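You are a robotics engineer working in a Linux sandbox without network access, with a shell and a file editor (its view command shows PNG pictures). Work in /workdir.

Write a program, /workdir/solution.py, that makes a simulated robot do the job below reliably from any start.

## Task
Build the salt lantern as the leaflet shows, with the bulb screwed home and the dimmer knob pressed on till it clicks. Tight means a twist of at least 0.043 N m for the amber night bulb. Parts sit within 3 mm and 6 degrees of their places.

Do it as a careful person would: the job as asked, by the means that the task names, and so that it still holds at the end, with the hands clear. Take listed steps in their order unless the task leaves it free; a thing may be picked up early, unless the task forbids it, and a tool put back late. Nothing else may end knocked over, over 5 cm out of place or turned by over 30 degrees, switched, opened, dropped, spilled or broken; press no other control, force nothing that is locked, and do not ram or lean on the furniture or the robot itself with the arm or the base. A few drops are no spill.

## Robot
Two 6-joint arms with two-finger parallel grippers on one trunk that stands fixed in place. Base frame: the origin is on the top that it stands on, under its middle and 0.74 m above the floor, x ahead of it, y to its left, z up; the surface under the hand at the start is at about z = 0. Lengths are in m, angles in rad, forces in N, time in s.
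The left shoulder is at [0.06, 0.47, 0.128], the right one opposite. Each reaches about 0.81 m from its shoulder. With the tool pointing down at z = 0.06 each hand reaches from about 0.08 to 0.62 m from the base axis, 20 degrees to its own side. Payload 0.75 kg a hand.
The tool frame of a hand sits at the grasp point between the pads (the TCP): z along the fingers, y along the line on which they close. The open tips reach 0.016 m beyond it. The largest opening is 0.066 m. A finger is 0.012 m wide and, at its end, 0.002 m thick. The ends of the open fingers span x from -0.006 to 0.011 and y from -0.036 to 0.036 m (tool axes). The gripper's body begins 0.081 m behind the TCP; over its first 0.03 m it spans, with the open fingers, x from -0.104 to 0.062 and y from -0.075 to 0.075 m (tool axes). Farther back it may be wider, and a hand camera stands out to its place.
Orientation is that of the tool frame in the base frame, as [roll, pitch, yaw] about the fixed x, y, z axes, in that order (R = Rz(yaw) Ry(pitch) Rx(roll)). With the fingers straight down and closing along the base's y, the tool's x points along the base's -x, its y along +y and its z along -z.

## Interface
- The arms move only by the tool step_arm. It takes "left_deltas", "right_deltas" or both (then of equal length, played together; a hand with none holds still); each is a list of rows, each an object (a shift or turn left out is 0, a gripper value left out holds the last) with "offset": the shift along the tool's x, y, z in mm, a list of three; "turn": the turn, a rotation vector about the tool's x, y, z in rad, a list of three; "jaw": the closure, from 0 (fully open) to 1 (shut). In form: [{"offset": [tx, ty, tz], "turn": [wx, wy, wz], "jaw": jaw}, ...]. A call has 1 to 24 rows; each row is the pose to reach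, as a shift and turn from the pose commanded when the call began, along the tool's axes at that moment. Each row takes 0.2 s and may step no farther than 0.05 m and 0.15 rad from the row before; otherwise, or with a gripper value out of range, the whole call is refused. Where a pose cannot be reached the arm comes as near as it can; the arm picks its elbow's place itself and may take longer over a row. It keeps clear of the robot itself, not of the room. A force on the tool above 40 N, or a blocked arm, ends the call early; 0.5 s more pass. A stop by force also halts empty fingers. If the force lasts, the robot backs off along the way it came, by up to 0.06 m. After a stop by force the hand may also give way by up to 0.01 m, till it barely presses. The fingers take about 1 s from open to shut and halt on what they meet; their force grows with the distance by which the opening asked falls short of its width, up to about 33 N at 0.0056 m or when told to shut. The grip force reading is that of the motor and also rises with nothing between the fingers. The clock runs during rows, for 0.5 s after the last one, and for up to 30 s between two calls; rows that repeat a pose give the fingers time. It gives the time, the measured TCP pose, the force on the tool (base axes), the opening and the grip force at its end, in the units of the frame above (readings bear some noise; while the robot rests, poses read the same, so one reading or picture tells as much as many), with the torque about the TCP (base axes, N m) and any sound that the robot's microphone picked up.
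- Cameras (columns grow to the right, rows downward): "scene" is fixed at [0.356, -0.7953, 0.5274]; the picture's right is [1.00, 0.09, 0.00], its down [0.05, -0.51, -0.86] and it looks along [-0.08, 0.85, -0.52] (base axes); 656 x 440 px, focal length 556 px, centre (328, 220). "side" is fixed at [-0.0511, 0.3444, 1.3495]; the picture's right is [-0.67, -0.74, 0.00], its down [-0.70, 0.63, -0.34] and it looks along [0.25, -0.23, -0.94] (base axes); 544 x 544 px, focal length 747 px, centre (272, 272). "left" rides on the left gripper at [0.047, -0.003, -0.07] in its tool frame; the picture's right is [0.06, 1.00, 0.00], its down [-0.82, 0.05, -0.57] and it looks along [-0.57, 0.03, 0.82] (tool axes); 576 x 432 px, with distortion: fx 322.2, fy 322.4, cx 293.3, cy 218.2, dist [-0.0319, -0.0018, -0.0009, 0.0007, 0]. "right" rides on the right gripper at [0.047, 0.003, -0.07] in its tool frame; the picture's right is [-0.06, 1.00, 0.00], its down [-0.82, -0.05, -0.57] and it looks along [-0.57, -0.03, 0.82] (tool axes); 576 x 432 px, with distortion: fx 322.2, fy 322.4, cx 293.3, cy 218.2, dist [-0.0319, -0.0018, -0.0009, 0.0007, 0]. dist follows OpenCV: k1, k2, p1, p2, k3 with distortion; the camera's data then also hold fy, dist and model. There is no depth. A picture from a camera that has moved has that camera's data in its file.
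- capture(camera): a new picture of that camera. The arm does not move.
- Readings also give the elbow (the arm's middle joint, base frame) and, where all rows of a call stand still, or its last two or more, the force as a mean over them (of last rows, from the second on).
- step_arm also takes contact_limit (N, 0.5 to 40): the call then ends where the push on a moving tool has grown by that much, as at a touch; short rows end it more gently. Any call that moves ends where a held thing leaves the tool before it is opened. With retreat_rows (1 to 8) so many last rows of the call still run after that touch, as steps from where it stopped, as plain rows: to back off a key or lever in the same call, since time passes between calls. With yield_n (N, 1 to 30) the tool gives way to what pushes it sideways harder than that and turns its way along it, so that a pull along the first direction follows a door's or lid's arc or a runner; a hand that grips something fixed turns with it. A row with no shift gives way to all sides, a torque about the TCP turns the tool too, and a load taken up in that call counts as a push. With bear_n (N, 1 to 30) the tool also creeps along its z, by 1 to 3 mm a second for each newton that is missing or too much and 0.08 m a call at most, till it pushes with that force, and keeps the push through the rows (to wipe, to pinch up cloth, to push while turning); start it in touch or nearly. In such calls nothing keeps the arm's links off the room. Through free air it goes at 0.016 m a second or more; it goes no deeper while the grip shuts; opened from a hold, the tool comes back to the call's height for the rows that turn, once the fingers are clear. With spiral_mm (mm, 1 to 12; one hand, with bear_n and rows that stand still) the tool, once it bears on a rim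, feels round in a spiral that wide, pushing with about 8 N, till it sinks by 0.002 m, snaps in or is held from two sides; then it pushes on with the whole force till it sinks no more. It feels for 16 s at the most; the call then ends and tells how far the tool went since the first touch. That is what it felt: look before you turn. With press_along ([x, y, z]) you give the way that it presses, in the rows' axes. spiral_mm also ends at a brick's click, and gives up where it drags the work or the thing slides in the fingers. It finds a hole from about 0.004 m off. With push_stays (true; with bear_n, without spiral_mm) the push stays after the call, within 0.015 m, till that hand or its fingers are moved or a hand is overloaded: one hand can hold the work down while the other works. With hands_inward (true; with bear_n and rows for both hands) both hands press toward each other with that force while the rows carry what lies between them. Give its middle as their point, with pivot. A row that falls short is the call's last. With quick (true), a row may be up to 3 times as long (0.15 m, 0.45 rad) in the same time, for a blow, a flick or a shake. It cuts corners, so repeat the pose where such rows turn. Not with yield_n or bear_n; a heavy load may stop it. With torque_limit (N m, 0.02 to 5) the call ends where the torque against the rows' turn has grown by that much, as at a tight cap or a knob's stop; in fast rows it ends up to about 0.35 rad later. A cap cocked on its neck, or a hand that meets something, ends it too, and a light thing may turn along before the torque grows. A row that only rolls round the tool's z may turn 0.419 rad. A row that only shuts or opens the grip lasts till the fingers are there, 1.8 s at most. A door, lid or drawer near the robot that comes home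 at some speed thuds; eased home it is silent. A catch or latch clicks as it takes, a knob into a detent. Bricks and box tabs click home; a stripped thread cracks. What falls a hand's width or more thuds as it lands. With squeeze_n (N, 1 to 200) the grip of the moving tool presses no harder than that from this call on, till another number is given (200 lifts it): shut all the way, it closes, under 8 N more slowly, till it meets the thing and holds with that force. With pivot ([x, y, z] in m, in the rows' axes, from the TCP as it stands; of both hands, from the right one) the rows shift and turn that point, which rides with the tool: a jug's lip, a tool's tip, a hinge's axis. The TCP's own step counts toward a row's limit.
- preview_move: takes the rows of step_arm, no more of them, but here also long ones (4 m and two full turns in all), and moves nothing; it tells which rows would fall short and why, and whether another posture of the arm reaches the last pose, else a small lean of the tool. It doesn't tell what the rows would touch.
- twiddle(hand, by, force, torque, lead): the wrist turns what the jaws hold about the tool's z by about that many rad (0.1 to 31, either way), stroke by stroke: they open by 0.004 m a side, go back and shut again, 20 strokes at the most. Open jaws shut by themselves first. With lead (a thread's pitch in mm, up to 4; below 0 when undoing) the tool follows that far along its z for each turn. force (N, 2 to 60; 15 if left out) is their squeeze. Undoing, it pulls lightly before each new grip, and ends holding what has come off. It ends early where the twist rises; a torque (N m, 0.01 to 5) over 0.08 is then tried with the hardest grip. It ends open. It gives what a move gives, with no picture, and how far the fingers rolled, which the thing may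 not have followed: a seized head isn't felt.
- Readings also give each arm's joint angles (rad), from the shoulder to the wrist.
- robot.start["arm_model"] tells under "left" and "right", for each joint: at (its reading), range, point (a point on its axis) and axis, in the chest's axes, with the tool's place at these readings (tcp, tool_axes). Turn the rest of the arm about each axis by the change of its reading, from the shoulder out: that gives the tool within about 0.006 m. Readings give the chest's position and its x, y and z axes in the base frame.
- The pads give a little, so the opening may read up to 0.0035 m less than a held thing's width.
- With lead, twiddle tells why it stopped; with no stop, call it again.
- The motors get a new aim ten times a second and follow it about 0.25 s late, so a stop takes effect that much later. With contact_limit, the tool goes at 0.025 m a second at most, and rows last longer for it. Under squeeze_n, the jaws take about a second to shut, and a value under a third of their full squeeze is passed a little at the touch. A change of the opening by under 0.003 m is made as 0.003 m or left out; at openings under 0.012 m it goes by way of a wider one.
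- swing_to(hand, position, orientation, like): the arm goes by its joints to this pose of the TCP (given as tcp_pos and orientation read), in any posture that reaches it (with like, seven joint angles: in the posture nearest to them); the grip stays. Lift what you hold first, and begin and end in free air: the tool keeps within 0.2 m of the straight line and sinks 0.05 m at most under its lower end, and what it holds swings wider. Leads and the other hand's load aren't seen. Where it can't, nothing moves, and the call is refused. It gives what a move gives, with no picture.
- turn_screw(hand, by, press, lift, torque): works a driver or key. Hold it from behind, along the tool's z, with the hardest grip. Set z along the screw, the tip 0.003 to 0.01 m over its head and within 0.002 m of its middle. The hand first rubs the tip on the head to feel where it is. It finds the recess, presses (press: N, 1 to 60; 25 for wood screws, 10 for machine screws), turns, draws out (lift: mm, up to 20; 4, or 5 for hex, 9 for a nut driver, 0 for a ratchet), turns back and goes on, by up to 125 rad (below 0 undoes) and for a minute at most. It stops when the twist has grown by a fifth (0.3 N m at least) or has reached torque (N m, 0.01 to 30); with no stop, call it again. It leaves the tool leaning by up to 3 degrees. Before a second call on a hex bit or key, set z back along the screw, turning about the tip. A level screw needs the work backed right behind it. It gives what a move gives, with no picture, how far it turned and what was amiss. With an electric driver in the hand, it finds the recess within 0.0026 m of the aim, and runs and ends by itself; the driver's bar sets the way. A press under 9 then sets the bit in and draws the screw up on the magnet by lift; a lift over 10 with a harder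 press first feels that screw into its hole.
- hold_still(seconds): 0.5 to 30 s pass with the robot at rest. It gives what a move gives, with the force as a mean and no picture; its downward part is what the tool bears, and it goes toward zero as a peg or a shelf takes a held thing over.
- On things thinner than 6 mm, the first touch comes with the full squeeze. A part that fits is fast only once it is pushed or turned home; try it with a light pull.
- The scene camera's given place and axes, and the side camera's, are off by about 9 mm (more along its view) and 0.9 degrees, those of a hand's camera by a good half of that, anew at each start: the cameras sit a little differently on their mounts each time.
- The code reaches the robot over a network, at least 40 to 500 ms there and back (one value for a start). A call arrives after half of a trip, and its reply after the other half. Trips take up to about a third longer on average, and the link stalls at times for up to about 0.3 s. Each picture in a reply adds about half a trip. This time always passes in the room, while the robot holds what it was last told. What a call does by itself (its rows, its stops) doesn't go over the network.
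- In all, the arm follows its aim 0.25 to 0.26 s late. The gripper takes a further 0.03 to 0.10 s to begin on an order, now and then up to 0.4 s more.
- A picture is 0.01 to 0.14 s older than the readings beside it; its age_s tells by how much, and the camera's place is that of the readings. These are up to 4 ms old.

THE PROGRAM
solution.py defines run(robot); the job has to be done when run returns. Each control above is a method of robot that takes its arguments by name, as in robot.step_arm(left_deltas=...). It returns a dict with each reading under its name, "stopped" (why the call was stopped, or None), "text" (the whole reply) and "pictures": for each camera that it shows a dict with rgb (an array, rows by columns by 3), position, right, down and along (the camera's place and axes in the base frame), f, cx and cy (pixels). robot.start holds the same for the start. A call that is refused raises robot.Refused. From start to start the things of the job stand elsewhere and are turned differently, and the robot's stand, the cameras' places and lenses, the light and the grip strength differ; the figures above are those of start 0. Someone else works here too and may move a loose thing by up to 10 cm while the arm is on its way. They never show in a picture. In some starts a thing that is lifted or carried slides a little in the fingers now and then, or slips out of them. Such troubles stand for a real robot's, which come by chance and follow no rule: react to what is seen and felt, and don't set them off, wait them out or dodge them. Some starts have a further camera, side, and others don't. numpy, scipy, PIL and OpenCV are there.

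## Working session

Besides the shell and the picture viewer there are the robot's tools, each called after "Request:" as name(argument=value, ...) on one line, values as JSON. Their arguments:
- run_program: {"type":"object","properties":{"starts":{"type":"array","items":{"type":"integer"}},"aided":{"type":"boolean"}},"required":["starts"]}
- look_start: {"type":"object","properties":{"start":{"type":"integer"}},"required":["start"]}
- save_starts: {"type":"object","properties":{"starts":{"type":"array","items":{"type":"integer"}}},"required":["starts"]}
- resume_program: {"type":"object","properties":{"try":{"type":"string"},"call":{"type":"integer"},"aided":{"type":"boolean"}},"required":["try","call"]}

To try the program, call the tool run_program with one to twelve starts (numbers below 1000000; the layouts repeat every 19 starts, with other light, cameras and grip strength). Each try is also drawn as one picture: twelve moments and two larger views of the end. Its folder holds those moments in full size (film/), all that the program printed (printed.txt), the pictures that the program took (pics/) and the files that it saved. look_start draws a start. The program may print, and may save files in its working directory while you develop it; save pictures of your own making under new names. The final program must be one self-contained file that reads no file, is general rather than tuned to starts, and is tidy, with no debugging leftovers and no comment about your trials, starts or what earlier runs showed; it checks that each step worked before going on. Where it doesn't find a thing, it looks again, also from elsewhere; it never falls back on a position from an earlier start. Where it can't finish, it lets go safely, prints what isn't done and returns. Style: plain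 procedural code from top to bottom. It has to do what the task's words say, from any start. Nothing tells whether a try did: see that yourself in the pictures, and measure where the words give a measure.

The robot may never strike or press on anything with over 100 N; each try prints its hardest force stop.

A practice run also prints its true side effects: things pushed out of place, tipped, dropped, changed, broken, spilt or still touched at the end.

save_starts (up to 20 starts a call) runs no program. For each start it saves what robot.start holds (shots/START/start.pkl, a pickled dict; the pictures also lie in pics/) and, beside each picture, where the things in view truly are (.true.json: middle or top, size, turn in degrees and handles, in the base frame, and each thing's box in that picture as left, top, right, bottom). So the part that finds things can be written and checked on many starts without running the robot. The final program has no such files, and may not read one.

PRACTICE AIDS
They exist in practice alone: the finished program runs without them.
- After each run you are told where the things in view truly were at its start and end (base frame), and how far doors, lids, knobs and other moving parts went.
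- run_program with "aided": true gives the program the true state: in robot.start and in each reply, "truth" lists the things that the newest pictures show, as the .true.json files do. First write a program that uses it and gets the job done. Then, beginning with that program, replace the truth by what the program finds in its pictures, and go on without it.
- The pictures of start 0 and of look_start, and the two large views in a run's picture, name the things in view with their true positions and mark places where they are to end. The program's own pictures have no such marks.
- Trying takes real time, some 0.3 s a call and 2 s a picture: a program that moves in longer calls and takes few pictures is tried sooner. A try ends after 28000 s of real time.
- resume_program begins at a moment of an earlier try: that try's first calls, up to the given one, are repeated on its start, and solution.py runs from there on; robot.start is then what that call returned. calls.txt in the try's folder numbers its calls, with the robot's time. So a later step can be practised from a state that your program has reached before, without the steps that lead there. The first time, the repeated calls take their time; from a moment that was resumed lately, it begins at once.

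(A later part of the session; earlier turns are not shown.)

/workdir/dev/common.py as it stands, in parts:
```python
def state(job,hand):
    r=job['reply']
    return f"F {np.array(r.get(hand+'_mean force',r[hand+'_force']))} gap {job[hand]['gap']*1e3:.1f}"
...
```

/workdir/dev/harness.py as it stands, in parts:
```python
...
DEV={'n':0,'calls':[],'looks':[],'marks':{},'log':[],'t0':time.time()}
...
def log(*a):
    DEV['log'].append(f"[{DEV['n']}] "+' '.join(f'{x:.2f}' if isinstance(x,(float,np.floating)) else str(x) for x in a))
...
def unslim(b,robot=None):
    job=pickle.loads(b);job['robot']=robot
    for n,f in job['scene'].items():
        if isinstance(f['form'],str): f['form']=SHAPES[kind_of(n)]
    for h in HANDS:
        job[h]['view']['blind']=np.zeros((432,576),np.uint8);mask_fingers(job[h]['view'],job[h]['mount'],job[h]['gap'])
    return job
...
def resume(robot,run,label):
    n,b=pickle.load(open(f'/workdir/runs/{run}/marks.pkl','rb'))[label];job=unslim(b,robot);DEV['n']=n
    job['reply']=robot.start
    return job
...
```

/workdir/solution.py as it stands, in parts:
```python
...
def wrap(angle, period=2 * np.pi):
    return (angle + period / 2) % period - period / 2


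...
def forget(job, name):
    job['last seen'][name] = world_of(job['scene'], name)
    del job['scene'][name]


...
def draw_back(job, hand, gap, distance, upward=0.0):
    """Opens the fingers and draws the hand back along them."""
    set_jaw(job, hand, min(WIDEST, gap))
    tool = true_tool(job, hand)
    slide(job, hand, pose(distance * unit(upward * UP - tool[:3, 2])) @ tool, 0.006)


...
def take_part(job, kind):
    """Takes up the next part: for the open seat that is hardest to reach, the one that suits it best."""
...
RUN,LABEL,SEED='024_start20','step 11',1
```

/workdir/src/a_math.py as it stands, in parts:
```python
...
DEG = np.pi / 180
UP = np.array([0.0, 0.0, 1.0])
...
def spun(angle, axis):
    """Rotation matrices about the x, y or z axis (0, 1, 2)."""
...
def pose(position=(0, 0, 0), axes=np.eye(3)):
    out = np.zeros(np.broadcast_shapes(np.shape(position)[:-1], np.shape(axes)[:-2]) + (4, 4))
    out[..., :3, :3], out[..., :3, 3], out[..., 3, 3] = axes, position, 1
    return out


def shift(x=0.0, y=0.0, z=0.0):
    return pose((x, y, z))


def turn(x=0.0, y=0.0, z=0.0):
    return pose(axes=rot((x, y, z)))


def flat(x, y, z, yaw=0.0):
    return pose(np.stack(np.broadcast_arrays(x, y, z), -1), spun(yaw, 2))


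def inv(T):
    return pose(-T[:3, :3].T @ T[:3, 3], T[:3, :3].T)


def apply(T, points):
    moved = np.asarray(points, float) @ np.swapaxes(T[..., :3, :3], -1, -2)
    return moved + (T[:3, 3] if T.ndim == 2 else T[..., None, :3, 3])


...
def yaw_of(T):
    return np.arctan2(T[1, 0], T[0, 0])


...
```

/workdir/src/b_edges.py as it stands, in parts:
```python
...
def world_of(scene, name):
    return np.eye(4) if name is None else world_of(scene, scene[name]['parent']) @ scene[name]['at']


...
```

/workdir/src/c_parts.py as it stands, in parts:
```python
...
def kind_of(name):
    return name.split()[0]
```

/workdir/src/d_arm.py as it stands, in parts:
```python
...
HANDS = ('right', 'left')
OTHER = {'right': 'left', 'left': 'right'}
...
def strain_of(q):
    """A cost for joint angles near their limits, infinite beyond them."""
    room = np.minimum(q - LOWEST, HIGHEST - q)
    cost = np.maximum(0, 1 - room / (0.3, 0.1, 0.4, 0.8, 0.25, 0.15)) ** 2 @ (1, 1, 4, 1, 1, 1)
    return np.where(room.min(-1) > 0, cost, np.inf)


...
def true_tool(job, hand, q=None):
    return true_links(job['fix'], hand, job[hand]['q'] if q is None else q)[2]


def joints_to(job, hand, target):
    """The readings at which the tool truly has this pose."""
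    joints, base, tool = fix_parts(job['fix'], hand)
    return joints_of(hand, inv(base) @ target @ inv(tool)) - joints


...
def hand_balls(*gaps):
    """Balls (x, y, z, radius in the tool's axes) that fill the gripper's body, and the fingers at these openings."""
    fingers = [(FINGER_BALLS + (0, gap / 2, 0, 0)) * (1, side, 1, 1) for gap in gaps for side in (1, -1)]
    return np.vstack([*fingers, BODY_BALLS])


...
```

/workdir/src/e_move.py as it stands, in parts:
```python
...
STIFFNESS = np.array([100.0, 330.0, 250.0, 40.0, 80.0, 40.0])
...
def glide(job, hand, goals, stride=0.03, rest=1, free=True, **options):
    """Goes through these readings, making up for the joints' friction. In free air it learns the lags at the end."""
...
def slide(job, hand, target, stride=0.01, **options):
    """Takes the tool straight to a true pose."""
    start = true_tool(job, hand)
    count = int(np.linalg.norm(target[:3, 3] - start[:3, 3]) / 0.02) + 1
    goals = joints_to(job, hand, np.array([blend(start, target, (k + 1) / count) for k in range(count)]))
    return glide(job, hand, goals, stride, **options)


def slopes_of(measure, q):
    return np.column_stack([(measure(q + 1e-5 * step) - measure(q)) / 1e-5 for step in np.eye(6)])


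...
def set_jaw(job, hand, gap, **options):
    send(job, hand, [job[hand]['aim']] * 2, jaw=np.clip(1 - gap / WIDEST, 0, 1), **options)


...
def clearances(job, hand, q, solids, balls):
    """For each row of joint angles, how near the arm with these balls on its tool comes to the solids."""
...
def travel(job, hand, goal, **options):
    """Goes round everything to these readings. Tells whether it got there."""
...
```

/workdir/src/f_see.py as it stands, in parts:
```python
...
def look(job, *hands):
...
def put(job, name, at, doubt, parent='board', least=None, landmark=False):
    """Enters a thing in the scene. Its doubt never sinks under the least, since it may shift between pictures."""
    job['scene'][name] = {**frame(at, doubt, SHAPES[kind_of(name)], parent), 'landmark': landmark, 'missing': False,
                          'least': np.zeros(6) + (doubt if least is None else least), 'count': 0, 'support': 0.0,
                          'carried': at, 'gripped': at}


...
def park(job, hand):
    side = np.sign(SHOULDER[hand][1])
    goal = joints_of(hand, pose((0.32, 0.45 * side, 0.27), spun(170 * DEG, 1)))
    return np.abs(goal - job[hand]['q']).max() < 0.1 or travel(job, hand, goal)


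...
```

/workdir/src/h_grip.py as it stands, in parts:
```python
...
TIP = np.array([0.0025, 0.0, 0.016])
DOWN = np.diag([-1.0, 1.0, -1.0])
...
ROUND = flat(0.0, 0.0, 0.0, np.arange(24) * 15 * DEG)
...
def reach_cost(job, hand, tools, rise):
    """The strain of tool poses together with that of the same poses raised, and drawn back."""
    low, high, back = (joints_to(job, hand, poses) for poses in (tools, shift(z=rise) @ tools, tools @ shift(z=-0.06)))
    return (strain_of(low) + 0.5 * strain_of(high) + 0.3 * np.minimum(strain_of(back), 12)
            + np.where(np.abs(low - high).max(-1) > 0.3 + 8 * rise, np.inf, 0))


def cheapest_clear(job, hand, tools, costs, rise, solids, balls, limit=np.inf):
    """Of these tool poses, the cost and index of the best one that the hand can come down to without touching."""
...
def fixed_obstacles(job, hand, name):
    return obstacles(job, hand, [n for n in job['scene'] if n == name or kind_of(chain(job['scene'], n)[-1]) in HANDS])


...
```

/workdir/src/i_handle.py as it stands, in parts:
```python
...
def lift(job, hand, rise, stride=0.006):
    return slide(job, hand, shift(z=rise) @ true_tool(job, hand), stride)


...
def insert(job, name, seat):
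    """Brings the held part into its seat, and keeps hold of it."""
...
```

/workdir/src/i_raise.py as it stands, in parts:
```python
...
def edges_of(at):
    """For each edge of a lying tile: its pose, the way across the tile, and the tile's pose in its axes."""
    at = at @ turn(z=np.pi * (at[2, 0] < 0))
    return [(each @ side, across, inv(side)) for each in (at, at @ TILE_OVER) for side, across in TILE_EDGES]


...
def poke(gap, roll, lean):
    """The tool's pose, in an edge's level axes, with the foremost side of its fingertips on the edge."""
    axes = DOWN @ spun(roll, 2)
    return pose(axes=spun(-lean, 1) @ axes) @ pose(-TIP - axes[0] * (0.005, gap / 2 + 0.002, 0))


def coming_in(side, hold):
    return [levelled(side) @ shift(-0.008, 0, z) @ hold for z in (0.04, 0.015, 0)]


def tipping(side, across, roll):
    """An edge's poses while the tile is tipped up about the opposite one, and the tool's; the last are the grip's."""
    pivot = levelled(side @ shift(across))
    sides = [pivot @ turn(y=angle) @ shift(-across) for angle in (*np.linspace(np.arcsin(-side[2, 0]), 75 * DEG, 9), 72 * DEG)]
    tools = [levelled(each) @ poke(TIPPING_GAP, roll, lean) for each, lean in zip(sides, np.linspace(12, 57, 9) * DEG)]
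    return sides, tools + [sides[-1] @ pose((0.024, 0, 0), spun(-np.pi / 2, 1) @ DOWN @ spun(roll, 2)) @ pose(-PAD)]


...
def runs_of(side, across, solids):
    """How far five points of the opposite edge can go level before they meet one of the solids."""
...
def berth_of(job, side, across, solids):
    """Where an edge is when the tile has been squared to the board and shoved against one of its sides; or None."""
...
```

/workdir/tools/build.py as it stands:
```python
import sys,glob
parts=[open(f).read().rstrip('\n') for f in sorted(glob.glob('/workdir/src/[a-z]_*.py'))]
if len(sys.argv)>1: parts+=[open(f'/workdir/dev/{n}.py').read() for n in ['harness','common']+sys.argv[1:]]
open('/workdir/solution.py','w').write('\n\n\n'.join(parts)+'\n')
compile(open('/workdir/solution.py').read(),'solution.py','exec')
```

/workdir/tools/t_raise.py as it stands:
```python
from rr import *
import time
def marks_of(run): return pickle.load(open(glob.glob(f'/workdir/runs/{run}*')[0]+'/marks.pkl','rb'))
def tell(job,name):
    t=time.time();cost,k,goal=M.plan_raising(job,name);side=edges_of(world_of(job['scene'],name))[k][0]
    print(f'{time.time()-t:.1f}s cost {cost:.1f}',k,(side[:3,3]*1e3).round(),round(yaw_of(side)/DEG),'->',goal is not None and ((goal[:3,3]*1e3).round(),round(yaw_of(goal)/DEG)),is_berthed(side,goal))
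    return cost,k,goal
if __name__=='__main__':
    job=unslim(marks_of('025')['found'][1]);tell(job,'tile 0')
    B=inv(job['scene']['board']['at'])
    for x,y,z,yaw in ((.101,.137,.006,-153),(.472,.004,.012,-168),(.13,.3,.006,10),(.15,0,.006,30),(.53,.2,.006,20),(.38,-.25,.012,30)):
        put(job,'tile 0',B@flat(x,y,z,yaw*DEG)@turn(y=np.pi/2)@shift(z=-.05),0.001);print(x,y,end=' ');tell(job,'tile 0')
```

```bash
cd /workdir && cat > tools/t_raise2.py <<'E'
from t_raise import *
def why(job,hand,tools,gap,solids):
    q,balls=joints_to(job,hand,np.array(tools)),hand_balls(gap)
    balls[:,3]+=np.clip(0.08*(TIP[2]-balls[:,2]),0,0.008)
    return f"{hand[0]} strain {np.round(strain_of(q),1).tolist()} jump {np.abs(np.diff(q,axis=0)).max():.1f} room {np.round(clearances(job,hand,q,solids,balls)*1e3).astype(int).tolist()}"
if __name__=='__main__':
    job=unslim(marks_of('025')['found'][1]);name='tile 0'
    print('board',job['scene']['board']['at'][:3,3],yaw_of(job['scene']['board']['at'])/DEG)
    for n,f in job['scene'].items():
        if f['form'] is not None and kind_of(n) not in HANDS: print(n,(world_of(job['scene'],n)[:3,3]*1e3).round(),end='; ')
    print()
    B=inv(job['scene']['board']['at'])
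    for p in (None,(.101,.137,.006,-153),(.472,.004,.012,-168)):
        if p: x,y,z,yaw=p;put(job,name,B@flat(x,y,z,yaw*DEG)@turn(y=np.pi/2)@shift(z=-.05),0.001)
        at,solids=world_of(job['scene'],name),fixed_obstacles(job,None,name)
        print('---',p,apply(at,(0,0,.05)))
        for k,(side,across,_) in enumerate(edges_of(at)):
            b=berth_of(job,side,across,solids)
            print(k,(side[:3,3]*1e3).round(),round(yaw_of(side)/DEG),side[2,:3].round(2),runs_of(side,across,solids),b is not None and (b[:3,3]*1e3).round())
            if b is not None:
                for hand in HANDS:
                    for roll in (np.pi/2,-np.pi/2):
                        print('   ',why(job,hand,coming_in(b,poke(TIPPING_GAP,roll,12*DEG))+tipping(b,across,roll)[1],TIPPING_GAP,solids))
E
python3 tools/t_raise2.py
```

```text
board [0.4 0.1 0. ] 0.3826307074539408
room [0. 0. 0.]; sides [ 0. 22.  0.]; board [362.  55.   0.]; post 0 [266.  -1.  22.]; post 1 [370.  23.  22.]; post 2 [347. 128.  22.]; post 3 [242. 105.  22.]; tile 1 [336. 230.   6.]; tile 2 [318.   9.  36.]; tile 3 [362.  77.  36.]; roof [340. 390.  20.]; leaflet [530.  32.   1.]; plinth [306.  63.  36.]; knob [327. -31.  36.]; bulb [306.  63.  48.]; dome [ 245. -293.    6.]; reflector [307.  64.  36.]; tile 0 [146. 263.   6.]; 
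--- None [0.2 0.3 0. ]
0 [245. 253.  14.] 174 [-0.1 -0.   1. ] [inf inf inf inf inf] False
1 [191. 213.   9.] 84 [ 0.  -0.1  1. ] [inf inf inf inf 0.1] False
2 [146. 263.   6.] -6 [0.1 0.  1. ] [0.  0.  0.  0.  0.1] [166. 258.   6.]
    r strain [inf, inf, inf, inf, inf, inf, inf, inf, inf, inf, inf, inf, inf] jump 0.7 room [16, -3, -15, -15, -2, -2, -10, -16, -19, -20, -19, -15, -19]
    r strain [inf, inf, inf, inf, inf, inf, inf, inf, inf, inf, inf, inf, inf] jump 0.7 room [15, -3, -15, -15, -3, -2, -10, -16, -19, -20, -19, -16, -20]
    l strain [0.8, 1.2, 1.5, 1.4, 1.4, 1.3, 1.2, 1.1, 1.1, 1.2, 1.4, 1.6, 0.0] jump 1.0 room [40, 15, 0, 0, 15, 29, 43, 56, 62, 65, 72, 78, 46]
    l strain [inf, inf, inf, inf, inf, 1.7, 1.4, 1.3, 1.3, 1.4, 1.6, 1.8, 0.1] jump 6.3 room [40, 15, 0, 0, 15, 29, 43, 54, 55, 59, 66, 77, 62]
3 [200. 303.  10.] -96 [-0.   0.1  1. ] [inf inf inf inf 0.1] False
--- (0.101, 0.137, 0.006, -153) [0.1 0.1 0. ]
0 [ 56. 114.   6.] 27 [-0.  0.  1.] [0.1 0.1 0.1 0.1 0.1] [123. 137.   6.]
    r strain [inf, inf, inf, inf, inf, inf, inf, inf, inf, inf, inf, inf, inf] jump 0.7 room [-12, -12, -12, -5, -21, -33, -43, -50, -55, -56, -55, -52, 3]
    r strain [inf, inf, inf, inf, inf, inf, inf, inf, inf, inf, inf, inf, inf] jump 0.7 room [-12, -12, -12, -6, -21, -34, -44, -51, -55, -56, -55, -52, 3]
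    l strain [0.0, 0.0, 0.0, 0.0, 0.0, 0.0, 0.0, 0.0, 0.0, 0.0, 0.0, 0.0, 0.0] jump 0.7 room [15, 15, 0, 0, 12, 5, 1, 0, 2, 7, 14, 23, 0]
    l strain [inf, inf, inf, inf, 0.2, 0.0, 0.0, 0.0, 0.0, 0.0, 0.0, 0.0, inf] jump 5.5 room [38, 15, 0, 0, 14, 27, 34, 36, 39, 41, 44, 34, 6]
1 [ 81. 177.   6.] -63 [-0. -0.  1.] [inf inf 0.2 0.2 0.1] False
2 [146. 160.   6.] -153 [ 0. -0.  1.] [inf 0.2 0.2 0.1 0.1] False
3 [121.  97.   6.] 117 [0. 0. 1.] [0.2 0.2 0.2 0.2 0.2] False
--- (0.472, 0.004, 0.012, -168) [0.5 0.  0. ]
0 [423.  -6.  12.] 12 [-0.  0.  1.] [0. 0. 0. 0. 0.] False
1 [463.  48.  12.] -78 [-0. -0.  1.] [0.  0.  inf inf 0.1] False
2 [521.  14.  12.] -168 [ 0. -0.  1.] [0.  0.  0.  0.  0.1] False
3 [481. -40.  12.] 102 [0. 0. 1.] [inf 0.1 0.1 0.1 0.1] False
```

```bash
cd /workdir && ls runs | tail -20 && ls runs/024_start20 runs/024_start20/film
```

```text
023_start34
023_start35
023_start36
023_start41
023_start42
023_start43
024_start19
024_start20
024_start21
024_start25
024_start26
024_start27
024_start28
024_start29
024_start30
024_start32
024_start36
024_start37
025_start20
026_start20
runs/024_start20:
calls.txt
film
film.png
log.pkl
log.txt
marks.pkl
pics
printed.txt
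solution.py

runs/024_start20/film:
00_0s.png
01_42s.png
02_88s.png
03_131s.png
04_183s.png
05_262s.png
06_333s.png
07_496s.png
08_692s.png
09_861s.png
10_1010s.png
11_1134s.png
```

View /workdir/runs/024_start20/film/11_1134s.png

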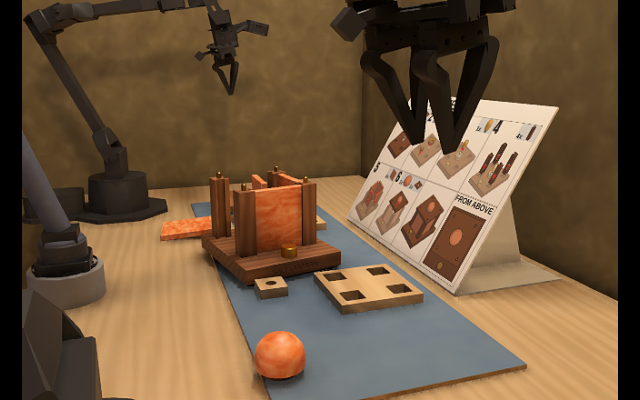

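```bash
cd /workdir && cat runs/026_start20/log.txt | grep -E "DROP|MARK|truth" | cut -c1-400; python3 - <<'E'
import sys;sys.path.insert(0,'tools')
from t_raise import *
m=marks_of('026');print({k:v[0] for k,v in m.items()})
job=unslim(m['drop 1'][1]);print(job['built'],{k:(v[:3,3]*1e3).round() for k,v in job['last seen'].items()})
E
sed -n 1,140p src/f_see.py
```

```text
[342] DROP tile 2 [372.4 121.5 236. ]
[344]    truth [([0.281, 0.225, 0.056], -90.0, 0), ([0.331, 0.225, 0.056], -90.0, 0), ([0.417, 0.09, 0.051], -8.0, 90), ([0.431, 0.225, 0.056], -90.0, 0)]
[344] MARK drop 0 cpu 2.92 wall 820.87
[357] DROP tile 3 [338.   62.2 233. ]
[359]    truth [([0.281, 0.225, 0.056], -90.0, 0), ([0.331, 0.225, 0.056], -90.0, 0), ([0.458, 0.123, 0.02], -139.0, 100), ([0.472, 0.004, 0.012], -168.0, 90)]
[359] MARK drop 1 cpu 4.35 wall 853.40
[372] DROP tile 0 [264.7 245.1 232.3]
[374]    truth [([0.235, 0.335, 0.051], 172.0, 90), ([0.331, 0.225, 0.056], -90.0, 0), ([0.458, 0.122, 0.02], -139.0, 100), ([0.472, 0.004, 0.012], -168.0, 90)]
[374] MARK drop 2 cpu 5.71 wall 883.82
[388] DROP tile 1 [279.8  61.1 286.4]
[390]    truth [([0.235, 0.335, 0.051], 175.0, 90), ([0.101, 0.137, 0.006], -153.0, 90), ([0.458, 0.122, 0.02], -139.0, 100), ([0.472, 0.004, 0.012], -168.0, 90)]
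[390] MARK drop 3 cpu 6.87 wall 917.82
{'drop 0': 344, 'drop 1': 359, 'drop 2': 374, 'drop 3': 390}
{('knob', 0): 'knob', ('reflector', 0): 'reflector', ('bulb', 0): 'bulb', ('post', 1): 'post 2', ('post', 2): 'post 3', ('post', 0): 'post 1', ('post', 3): 'post 0', ('gone', 0): 'tile 2', ('gone', 1): 'tile 3'} {'reflector': array([ 225., -153.,   37.]), 'tile 2': array([369., 128., 173.]), 'tile 3': array([342.,  60., 169.])}
# ---------------------------------------------------------------- the hands' cameras

def finger_shape(side):
    """The edges of a finger that its own camera sees; y counts from the pad's face."""
    tip, near, far, inner, outer = MM * np.array([(7.42, 2.21, 16), (7.42, 0, 16), (-2.32, 0, 16), (-26.12, 6.61, -50),
                                                  (14.79, 17.69, -20)]) * (1, side, 1)
    face = unit((1, 0, -1))
    return shape([edge(tip, outer, face, face, 0.1 * MM), edge(near, far, face, face, 0.1 * MM)[6:36:3],
                  edge(far, inner, face, face, 0.1 * MM)])


def fit_mount(shots, given):
    """Finds the camera's place on the hand from the outlines of the fingers in (view, gap) shots."""
    scene = {'mount': frame(given, doubt_of(3, 5.5, 0.4, 0.4))}
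    for k, (_, gap) in enumerate(shots):
        scene[f'eye {k}'] = frame(np.eye(4), parent='mount')
        for side in (-1, 1):
            scene[f'finger {k} {side}'] = {**frame(shift(y=side * gap / 2), form=finger_shape(side)), 'only in': f'eye {k}'}
    views = {f'eye {k}': {**view, 'blind': np.zeros_like(view['blind'])} for k, (view, _) in enumerate(shots)}
    best = (0, given)
    offsets = np.column_stack(grid_of((0, -4, 4), (0, -4, 4), (0, -7, 7))) * MM
    for offset in offsets[np.argsort(np.linalg.norm(offsets, axis=1))]:
        scene['mount']['at'] = given @ pose(offset)
        fit(scene, views, (14, 6, 3))
        support = np.mean([f['support'] for f in scene.values() if f['form'] is not None])
        best = max(best, (support, scene['mount']['at']), key=lambda pair: pair[0])
        if support > 0.85:
            break
    return best


def mask_fingers(view, mount, gap):
    outline = MM * np.array([(-30.4, 7.8, -62), (-2.3, 0, 16), (7.4, 0, 16), (7.4, 2.2, 16), (14.8, 17.7, -20),
                             (17, 19, -21), (17, 75, -21)]) + (0, gap / 2, 0)
    mask = np.zeros_like(view['blind'])
    for side in (-1, 1):
        pixels = project(view, apply(inv(mount), outline * (1, side, 1)))
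        beyond = view['centre'][0] + 900 * side
        pixels = np.vstack([pixels, (beyond, pixels[-1, 1]), (beyond, 900), (pixels[0, 0], 900)])
        cv2.fillPoly(mask, [np.rint(pixels).astype(np.int32)], 1)
    view['blind'] = cv2.dilate(mask, np.ones((9, 9), np.uint8))
    return view


def take_view(job, hand):
    arm, reply = job[hand], listen(job, job['robot'].capture(camera=hand))
    arm['view'] = mask_fingers(make_view(reply['pictures'][hand]), arm['mount'], arm['gap'])
    return arm['view']


# ---------------------------------------------------------------- looking

def copy_of(scene):
    return {name: dict(f) for name, f in scene.items()}


def evidence(f):
    """How much speaks for a fitted frame: its edge points that found a step, less some of those that did not."""
    return f['count'] * (f['support'] - 0.35)


def locate_hand(job, hand, view):
    """Finds the hand's camera among the known things and corrects the fix by it."""
    age_fix(job, hand)
    place_arms(job)
    eye, doubt = hand + ' eye', tool_doubt(job, hand)
    base = copy_of(job['scene'])
    for name, f in base.items():
        if chain(base, name)[-1] in HANDS or not f.get('landmark'):
            f.update(use=0, doubt=np.zeros(6))
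    base[hand]['doubt'] = np.maximum(2 * doubt, doubt_of(3, 3, 1, 1))
    span = int(2.5 * view['focal'][0] * (doubt[3:5].max() + doubt[:2].max() / 0.25))
    best = None
    for wide in (False, True):
        guesses = [np.eye(4)]
        if wide or span > 8:
            guesses = camera_guesses(base, eye, view, int(np.clip(span, 18, 48)), np.clip(3 * doubt[5], 1.5 * DEG, 7 * DEG),
                                     0.007 * wide)
        for guess in guesses:
            scene = copy_of(base)
            scene[hand]['at'] = world_of(base, eye) @ guess @ inv(base[eye]['at'])
            fit(scene, {eye: view}, (12, 6, 3) if wide or span > 8 else (7, 3))
            if best is None or evidence(scene[eye]) > evidence(best[eye]):
                best = scene
            if best[eye]['support'] > 0.8:
                break
        if best[eye]['support'] > 0.72 or best[eye]['count'] < 40:
            break
    if best[eye]['support'] < 0.58 or best[eye]['count'] < 40:
        return False
    sighting = inv(best['board']['at']) @ best[hand]['at'], best[hand]['spread']
    if correct_fix(job, hand, *sighting):
        return True
    if best[eye]['support'] < 0.75 or best[eye]['count'] < 200:
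        return False
    job['spread'][FIX_OF[hand], FIX_OF[hand]] += np.diag(0.3 * ARM_DOUBT) ** 2
    return correct_fix(job, hand, *sighting)


def is_held(f):
    return f['parent'] in HANDS and f['form'] is not None


def slip_doubt(kind):
    """How far a held part may shift along and about the tool's axes. The dome can roll every way between the pads."""
    sizes = {'tile': (1.5, 0.1, 1.5, 0.2, 2, 0.2), 'dome': (1.5, 0.4, 1.5, 4, 5, 4)}.get(kind, (1.5, 0.4, 1.5, 0.8, 2, 0.8))
    return np.array(sizes) * (MM, MM, MM, DEG, DEG, DEG)


def slid(kind, gripped, at):
    """The nearest to this pose in the hand that a held part can reach by sliding and swinging along the pads."""
    is_free = slip_doubt(kind) > (MM, MM, MM, DEG, DEG, DEG)
    return pose(PAD) @ nudge(is_free * six_of(pose(-PAD) @ at @ inv(gripped) @ pose(PAD))) @ pose(-PAD) @ gripped


def unsunk(kind, at):
    """This pose of a part, raised if it would else reach into the table."""
    solids, slope = SHAPES[kind]['solids'], np.abs(at[2, :3])
    down = np.where(solids[:, 6] > 0, solids[:, 3] * np.hypot(*slope[:2]) + solids[:, 5] * slope[2], solids[:, 3:6] @ slope)
    return shift(z=max(0, (down - apply(at, solids[:, :3])[:, 2]).max())) @ at


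def refit(job, views, reaches=(6, 3)):
    """Fits all things to these pictures. A thing that is in sight but not where it was is marked 'missing'.
    A held thing may have slid along the pads; its 'carried' pose also takes up the error of the hand's own."""
    place_arms(job)
    scene = copy_of(job['scene'])
    for hand in HANDS:
        scene[hand]['doubt'] = tool_doubt(job, hand)
    for name, f in job['scene'].items():
        if is_held(f):
            pads, on_pads = f['parent'] + ' pads', pose(-PAD) @ f['gripped']
            guess = slid(kind_of(name), f['gripped'], f['at']) @ inv(on_pads)
            scene[pads] = {**frame(guess, slip_doubt(kind_of(name)), parent=f['parent']), 'at': f['at'] @ inv(on_pads)}
            scene[name].update(parent=pads, at=on_pads, doubt=np.zeros(6))
    fit(scene, views, reaches)
    for name, f in job['scene'].items():
        if f['use'] and f['form'] is not None:
            new = scene[name]
            f.update(count=new['count'], support=new['support'], spread=new['spread'])
```

```bash
cd /workdir && cat > dev/e10.py <<'E'
def drag_test(job,name,c,yaw,hand,moves):
    B=inv(job['scene']['board']['at'])
    for move,dyaw,force in moves:
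        job['robot'].capture(camera='scene')
        t=min([t for t in DEV['truth'] if 'tile' in t['name']],key=lambda t:np.linalg.norm(np.array(t['centre'])-c))
        c=np.array(t['centre']);log('TILE',c*1e3,t['yaw'],t['tilt'])
        if force is None: break
        put(job,name,B@flat(*c,yaw*DEG)@turn(y=np.pi/2)@shift(z=-.05),0.001)
        top=pose(c+0.006*UP)
        tilts=np.repeat([0,-15,15,-30,30,-45,45],len(ROUND))*DEG
        aims=np.tile(ROUND,(7,1,1))@pose(axes=DOWN@spun(tilts,1))@pose(-TIP)
        tools=top@aims
        tot=2*tilts**2+reach_cost(job,hand,tools,0.03)+reach_cost(job,hand,pose(move)@top@turn(z=dyaw*DEG)@aims,0.03)
        cost,i=cheapest_clear(job,hand,shift(z=0.004)@tools,tot,0.03,fixed_obstacles(job,hand,name),hand_balls(0.05))
        log('aim',cost,tilts[i]/DEG);aim=aims[i]
        park(job,OTHER[hand]);set_jaw(job,hand,0.05)
        travel(job,hand,joints_to(job,hand,shift(z=0.04)@top@aim));look(job,hand)
        slide(job,hand,shift(z=0.006)@top@aim,0.004)
        qs=joints_to(job,hand,np.array([pose(np.array(move)*p)@top@turn(z=dyaw*DEG*p)@aim for p in np.linspace(0,1,6)]))
        pressed=[q-force*UP@slopes_of(lambda q:apply(true_tool(job,hand,q),TIP),q)/STIFFNESS for q in qs]
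        r=glide(job,hand,[qs[0],pressed[0]],0.004,free=False);log('pressed',r,apply(true_tool(job,hand),TIP)*1e3,state(job,hand))
        r=glide(job,hand,pressed[1:],0.004,free=False);log('dragged',r,apply(true_tool(job,hand),TIP)*1e3,state(job,hand))
        lift(job,hand,0.05);c=c+move;yaw+=dyaw;park(job,hand)
def experiment(robot):
    job=resume(robot,'026_start20','drop 3')
    drag_test(job,'tile 1',np.array((0.101,0.137,0.006)),-153,'left',[((0.03,0.03,0),0,6),((0,0.04,0),-20,10),((0.02,-0.04,0),0,16),((0,0,0),0,None)])
    drag_test(job,'tile 3',np.array((0.472,0.004,0.012)),-168,'right',[((-0.015,-0.01,0),0,8),((0.02,0.0,0),0,16),((0,0,0),0,None)])
E
python3 tools/build.py e10
```

```text
(no output)
```

Request:
resume_program(try="026_start20", call=390, aided=true)

```text
start 20: the program ran to its end; ended at 987 s after 36 calls; force stops 9, the hardest at 55 N; side effects: none; picture: runs/027_start20/film.png
truly, at the start (base frame, m): lantern plinth middle [0.304, 0.041, 0.034], turned 12.0 degrees; brass reflector middle [0.218, -0.157, 0.012], turned -29.0 degrees; grooved post middle [0.371, -0.1, 0.069], turned -90.0 degrees; grooved post middle [0.371, -0.17, 0.069], turned -90.0 degrees; grooved post middle [0.441, -0.1, 0.069], turned -90.0 degrees; grooved post middle [0.441, -0.17, 0.069], turned -90.0 degrees; salt tile middle [0.281, 0.225, 0.056], turned -90.0 degrees; salt tile middle [0.331, 0.225, 0.056], turned -90.0 degrees; salt tile middle [0.381, 0.225, 0.056], turned -90.0 degrees; salt tile middle [0.431, 0.225, 0.056], turned -90.0 degrees; lantern roof middle [0.336, 0.385, 0.026], turned -90.0 degrees; salt dome middle [0.237, -0.296, 0.027], turned -46.0 degrees; amber night bulb middle [0.434, -0.283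, 0.019], turned 44.0 degrees; brass dimmer knob middle [0.488, -0.254, 0.014], turned -160.0 degrees; project board middle [0.356, 0.05, 0.011], turned -90.0 degrees; lantern leaflet middle [0.618, 0.028, 0.133], turned -90.0 degrees
truly, at the end (base frame, m): lantern plinth middle [0.304, 0.042, 0.034], turned 12.0 degrees; brass reflector middle [0.3, 0.06, 0.042], turned -62.0 degrees; grooved post middle [0.342, 0.124, 0.085], turned 12.0 degrees; grooved post middle [0.236, 0.101, 0.085], turned 102.0 degrees; grooved post middle [0.364, 0.018, 0.085], turned -78.0 degrees; grooved post middle [0.259, -0.004, 0.085], turned -168.0 degrees; salt tile middle [0.288, 0.224, 0.056], turned -90.0 degrees; salt tile middle [0.338, 0.224, 0.056], turned -90.0 degrees; salt tile middle [0.461, 0.11, 0.012], turned -144.0 degrees; salt tile middle [0.471, 0.249, 0.021], turned -92.0 degrees; lantern roof middle [0.336, 0.385, 0.026], turned -90.0 degrees; salt dome middle [0.237, -0.296, 0.027], turned -46.0 degrees; amber night bulb middle [0.3, 0.059, 0.078], turned -98.0 degrees; brass dimmer knob middle [0.32, -0.035, 0.044], turned -45.0 degrees
^^^^^^^^^^^^^^^^^^^^^^^^^^^^^^^^^^^^^^^^^^^^^^^^^^^^^^^^
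  File "solution.py", line 2921, in drag_test
    travel(job,hand,joints_to(job,hand,shift(z=0.04)@top@aim));look(job,hand)
    ~~~~~~^^^^^^^^^^^^^^^^^^^^^^^^^^^^^^^^^^^^^^^^^^^^^^^^^^^^
  File "solution.py", line 1033, in travel
    route = find_route(job, hand, goal)
  File "solution.py", line 999, in find_route
    at_start, at_goal = clearances(job, hand, np.array([start, goal]), solids, balls)
                                              ~~~~~~~~^^^^^^^^^^^^^^^
ValueError: setting an array element with a sequence. The requested array has an inhomogeneous shape after 1 dimensions. The detected shape was (2,) + inhomogeneous part.
```

```bash
cd /workdir && cat runs/027_start20/log.txt | cut -c1-250 | head -40; head -30 runs/027_start20/calls.txt | cut -c1-150; wc -l runs/027_start20/calls.txt runs/026_start20/calls.txt; grep -n "stop" runs/027_start20/calls.txt | cut -c1-200 | head
```

```text
[391] TILE [281. 225.  56.] -90.00 0
[391] aim 0.00 0.00
[392] SAYS step_arm None hardest press of base, trunk or arm so far: 57 N
[393] SAYS step_arm None left hand out of reach, approached as far as the arm can: row 10 (row 10: joint 6 at its end (1 is at the shoulder); short by 0.01 m and 0.052 rad) | hardest press of base, trunk or arm so far: 57 N
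[394] SAYS step_arm None hardest press of base, trunk or arm so far: 57 N
[395] SAYS swing_to None hardest press of base, trunk or arm so far: 57 N
[396] SAYS step_arm None hardest press of base, trunk or arm so far: 57 N
[398] SAYS step_arm stopped in row 7 (left hand): the force on the tool passed its limit at 50 N (the readings are from after the stop); the commanded pose is now the measured one hardest press of base, trunk or arm so far: 57 N | stopped in row 7 (l
[399] SAYS step_arm stopped in row 8 (left hand): the force on the tool passed its limit at 49 N (the readings are from after the stop); the commanded pose is now the measured one hardest press of base, trunk or arm so far: 57 N | stopped in row 8 (l
[399] pressed False [296.4 225.  106. ] F [-3.4  2.9  7.1] gap 50.6
[400] SAYS step_arm stopped in row 8 (left hand): the force on the tool passed its limit at 43 N (the readings are from after the stop); the commanded pose is now the measured one hardest press of base, trunk or arm so far: 57 N | stopped in row 8 (l
[400] dragged False [296.9 224.4 106.4] F [-4.4  2.2  7.4] gap 50.7
[401] SAYS step_arm None hardest press of base, trunk or arm so far: 57 N
[402] SAYS swing_to None hardest press of base, trunk or arm so far: 57 N
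[403] SAYS step_arm None hardest press of base, trunk or arm so far: 57 N
[404] TILE [331. 225.  56.] -90.00 0
[404] aim 0.00 0.00
[405] SAYS step_arm None hardest press of base, trunk or arm so far: 57 N
[406] SAYS step_arm None hardest press of base, trunk or arm so far: 57 N
[408] SAYS step_arm stopped in row 7 (left hand): the force on the tool passed its limit at 43 N (the readings are from after the stop); the commanded pose is now the measured one hardest press of base, trunk or arm so far: 57 N | stopped in row 7 (l
[409] SAYS step_arm stopped in row 10 (left hand): the force on the tool passed its limit at 55 N (the readings are from after the stop); the commanded pose is now the measured one hardest press of base, trunk or arm so far: 57 N | stopped in row 10 
[409] pressed False [349.2 227.5 107.3] F [-1.   1.7  3.9] gap 50.2
[410] SAYS step_arm stopped in row 10 (left hand): the force on the tool passed its limit at 50 N (the readings are from after the stop); the commanded pose is now the measured one hardest press of base, trunk or arm so far: 57 N | stopped in row 10 
[410] dragged False [348.8 227.3 107.5] F [-0.8  1.5  4.1] gap 50.2
[411] SAYS step_arm None hardest press of base, trunk or arm so far: 57 N
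[412] SAYS swing_to None hardest press of base, trunk or arm so far: 57 N
[413] SAYS step_arm None hardest press of base, trunk or arm so far: 57 N
[414] TILE [338. 224.  56.] -90.00 10
[414] aim 0.00 0.00
[415] SAYS step_arm None hardest press of base, trunk or arm so far: 57 N
[416] SAYS step_arm None hardest press of base, trunk or arm so far: 57 N
[418] SAYS step_arm stopped in row 11 (left hand): the force on the tool passed its limit at 50 N (the readings are from after the stop); the commanded pose is now the measured one hardest press of base, trunk or arm so far: 57 N | stopped in row 11 
[419] SAYS step_arm stopped in row 11 (left hand): the force on the tool passed its limit at 42 N (the readings are from after the stop); the commanded pose is now the measured one hardest press of base, trunk or arm so far: 57 N | stopped in row 11 
[419] pressed False [334.6 217.1  85.1] F [ 1.2 -0.4  1. ] gap 50.2
[420] SAYS step_arm stopped in row 9 (left hand): the force on the tool passed its limit at 42 N (the readings are from after the stop); the commanded pose is now the measured one hardest press of base, trunk or arm so far: 57 N | stopped in row 9 (l
[420] dragged False [334.4 216.8  84.8] F [ 0.1 -0.7  1.7] gap 50.1
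[421] SAYS step_arm None hardest press of base, trunk or arm so far: 57 N
[422] SAYS swing_to None hardest press of base, trunk or arm so far: 57 N
[423] SAYS step_arm None hardest press of base, trunk or arm so far: 57 N
[424] TILE [338. 224.  56.] -90.00 10
1 0.9 s swing_to
2 2.6 s step_arm
3 2.8 s capture
4 4.6 s step_arm
5 4.8 s capture
6 5.9 s swing_to
7 7.6 s step_arm
8 7.8 s capture
9 9.4 s step_arm
10 9.6 s capture
11 14.7 s step_arm
12 20.9 s step_arm
13 21.1 s capture
14 26.6 s step_arm
15 26.8 s capture
16 34.1 s step_arm
17 34.3 s capture
18 41.9 s step_arm
19 42.8 s step_arm
20 47.4 s step_arm
21 47.6 s capture
22 51.5 s step_arm
23 51.7 s capture
24 58.0 s step_arm
25 58.2 s capture
26 63.3 s step_arm
27 68.3 s step_arm
28 68.5 s capture
29 72.7 s step_arm
30 72.9 s capture
  426 runs/027_start20/calls.txt
  390 runs/026_start20/calls.txt
  816 total
```

View /workdir/runs/027_start20/film.png

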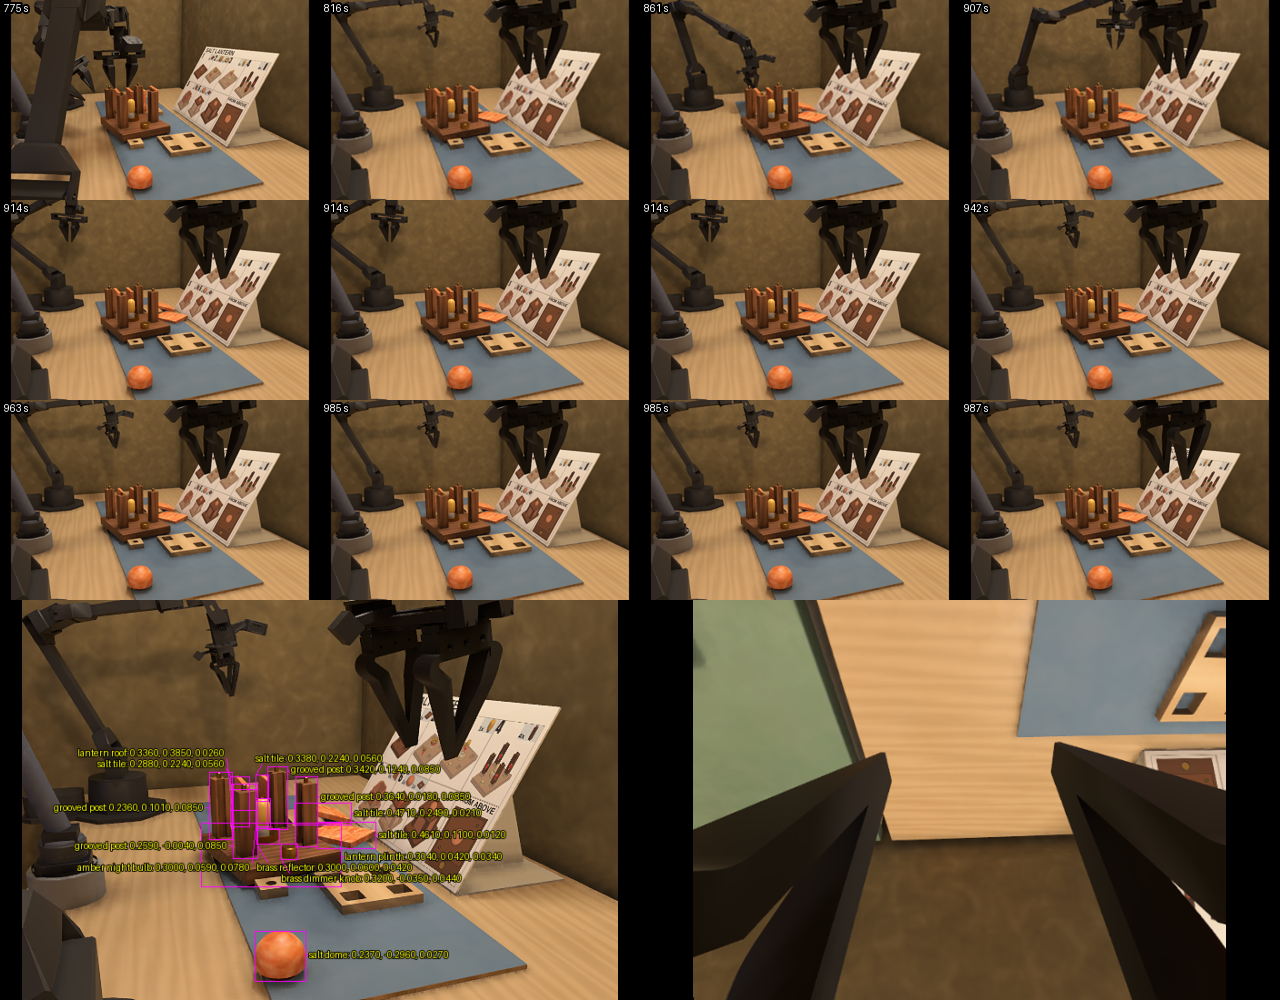

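```bash
cd /workdir && grep MARK runs/024_start20/log.txt | sed -n 20,40p | cut -c1-80; tail -1 runs/026_start20/solution.py
cat > dev/lay.py <<'E'
def lay_tile(job,x,y,yaw,level=0.0):
    """practice only: takes the next tile and lets it topple so that its middle ends near x,y"""
    name=take_part(job,'tile');hand=job['scene'][name]['parent'];best=None
    for extra in np.arange(0,360,15)*DEG:
      for tip in (18*DEG,-18*DEG):
        at=flat(x,y,level+0.008,yaw*DEG+extra)@shift(-0.05*np.sign(tip))@turn(y=tip)
        tool=at@inv(job['scene'][name]['at']);q=joints_to(job,hand,tool)
        c=strain_of(q)+strain_of(joints_to(job,hand,tool@shift(z=-0.06)))+0.3*abs(wrap(extra,np.pi))
        if clearances(job,hand,q,fixed_obstacles(job,hand,name),hand_balls(0.04))[0]<0.01: continue
        if best is None or c<best[0]: best=(c,tool)
    tool=best[1];log('lay',hand,best[0])
    travel(job,hand,joints_to(job,hand,shift(z=0.03)@tool));slide(job,hand,tool,0.005)
    forget(job,name);job['last seen'][name]=flat(x,y,0.0);draw_back(job,hand,0.03,0.07);lift(job,hand,0.06)
    return name,hand
def true_tile(job,c,hand):
    job['robot'].capture(camera=hand);a=list(DEV['truth']);job['robot'].capture(camera='scene')
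    t=min([t for t in a+DEV['truth'] if 'tile' in t['name'] and t['centre'][2]<0.045] or [None],key=lambda t:t and np.linalg.norm(np.array(t['centre'])[:2]-c[:2]))
    log('TILE',t and (np.array(t['centre'])*1e3,t['yaw'],t['tilt']));return t
E
cat > dev/e10.py <<'E'
def drag_test(job,name,c,hand,moves):
    B=inv(job['scene']['board']['at'])
    for move,dyaw,force in moves:
        t=true_tile(job,c,hand)
        if t is None or force is None: break
        c=np.array(t['centre'])
        top=pose(c+0.006*UP)
        tilts=np.repeat([0,-15,15,-30,30,-45,45],len(ROUND))*DEG
        aims=np.tile(ROUND,(7,1,1))@pose(axes=DOWN@spun(tilts,1))@pose(-TIP)
        tools=top@aims
        tot=2*tilts**2+reach_cost(job,hand,tools,0.03)+reach_cost(job,hand,pose(move)@top@turn(z=dyaw*DEG)@aims,0.03)+0.2*np.abs(joints_to(job,hand,tools)[:,5])
        cost,i=cheapest_clear(job,hand,shift(z=0.004)@tools,tot,0.03,fixed_obstacles(job,hand,name),hand_balls(0.05))
        if i is None: log('no aim');break
        log('aim',cost,tilts[i]/DEG);aim=aims[i]
        park(job,OTHER[hand]);set_jaw(job,hand,0.05)
        if not travel(job,hand,joints_to(job,hand,shift(z=0.04)@top@aim)): log('no way');break
        look(job,hand)
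        slide(job,hand,shift(z=0.006)@top@aim,0.004)
        qs=joints_to(job,hand,np.array([pose(np.array(move)*p)@top@turn(z=dyaw*DEG*p)@aim for p in np.linspace(0,1,6)]))
        pressed=[q-force*UP@slopes_of(lambda q:apply(true_tool(job,hand,q),TIP),q)/STIFFNESS for q in qs]
        r=glide(job,hand,[qs[0],pressed[0]],0.004,free=False);log('pressed',force,r,apply(true_tool(job,hand),TIP)*1e3,state(job,hand))
        r=glide(job,hand,pressed[1:],0.004,free=False);log('dragged',r,apply(true_tool(job,hand),TIP)*1e3,state(job,hand))
        lift(job,hand,0.08);c=c+move
def experiment(robot):
    job=resume(robot,RUN,LABEL)
    name,hand=lay_tile(job,0.125,0.22,90)
    drag_test(job,name,np.array((0.125,0.22,0.006)),'left',[((0.0,-0.04,0),0,5),((0,0.04,0),-20,9),((0.0,-0.04,0),20,15),((0,0,0),0,None)])
    name,hand=lay_tile(job,0.44,0.07,0,0.006)
    drag_test(job,name,np.array((0.45,0.05,0.012)),'left',[((0.0,-0.02,0),0,6),((0.0,0.02,0),0,15),((0,0,0),0,None)])
E
cat runs/026_start20/log.txt | head -3 | cut -c1-200
```

```text
[278] MARK post 1 held cpu 48.56 wall 772.10
[292] MARK post 1 in cpu 50.10 wall 820.53
[296] MARK step 10 cpu 50.56 wall 828.38
[309] MARK post 0 held cpu 51.44 wall 854.89
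[323] MARK post 0 in cpu 53.40 wall 897.93
[327] MARK step 11 cpu 53.90 wall 904.34
[339] MARK tile 2 held cpu 56.15 wall 928.05
[354] MARK tile 2 in cpu 58.16 wall 977.09
[358] MARK step 12 cpu 58.72 wall 983.58
[369] MARK tile 3 held cpu 59.91 wall 1006.01
[389] MARK tile 3 in cpu 65.73 wall 1080.15
[393] MARK step 13 cpu 66.17 wall 1086.99
[405] MARK tile 0 held cpu 67.69 wall 1111.94
[406] MARK step 14 cpu 68.34 wall 1116.97
[413] MARK step 15 cpu 75.02 wall 1135.14
[419] MARK step 16 cpu 80.95 wall 1155.50
[425] MARK step 17 cpu 85.48 wall 1174.76
[431] MARK step 18 cpu 91.09 wall 1193.69
[439] MARK step 19 cpu 97.41 wall 1215.12
[447] MARK step 20 cpu 103.45 wall 1240.76
[453] MARK step 21 cpu 108.81 wall 1259.69
RUN,LABEL,SEED='024_start20','step 11',1
[329] PICK tile 2 left tilt -10 z 56
[332]    eye tile 2 [-0.4 -0.6  0.   0.1 -0.1  0.1] 0.98/89
[334]    eye tile 2 [ 0.  -0.1 -0.  -0.   0.  -0.1] 0.96/89
```

```bash
cd /workdir && python3 tools/build.py lay e10 && echo "RUN,LABEL='024_start20','step 11'" >> solution.py && tail -3 solution.py | cut -c1-100
```

```text
    drag_test(job,name,np.array((0.45,0.05,0.012)),'left',[((0.0,-0.02,0),0,6),((0.0,0.02,0),0,15),(

RUN,LABEL='024_start20','step 11'
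```

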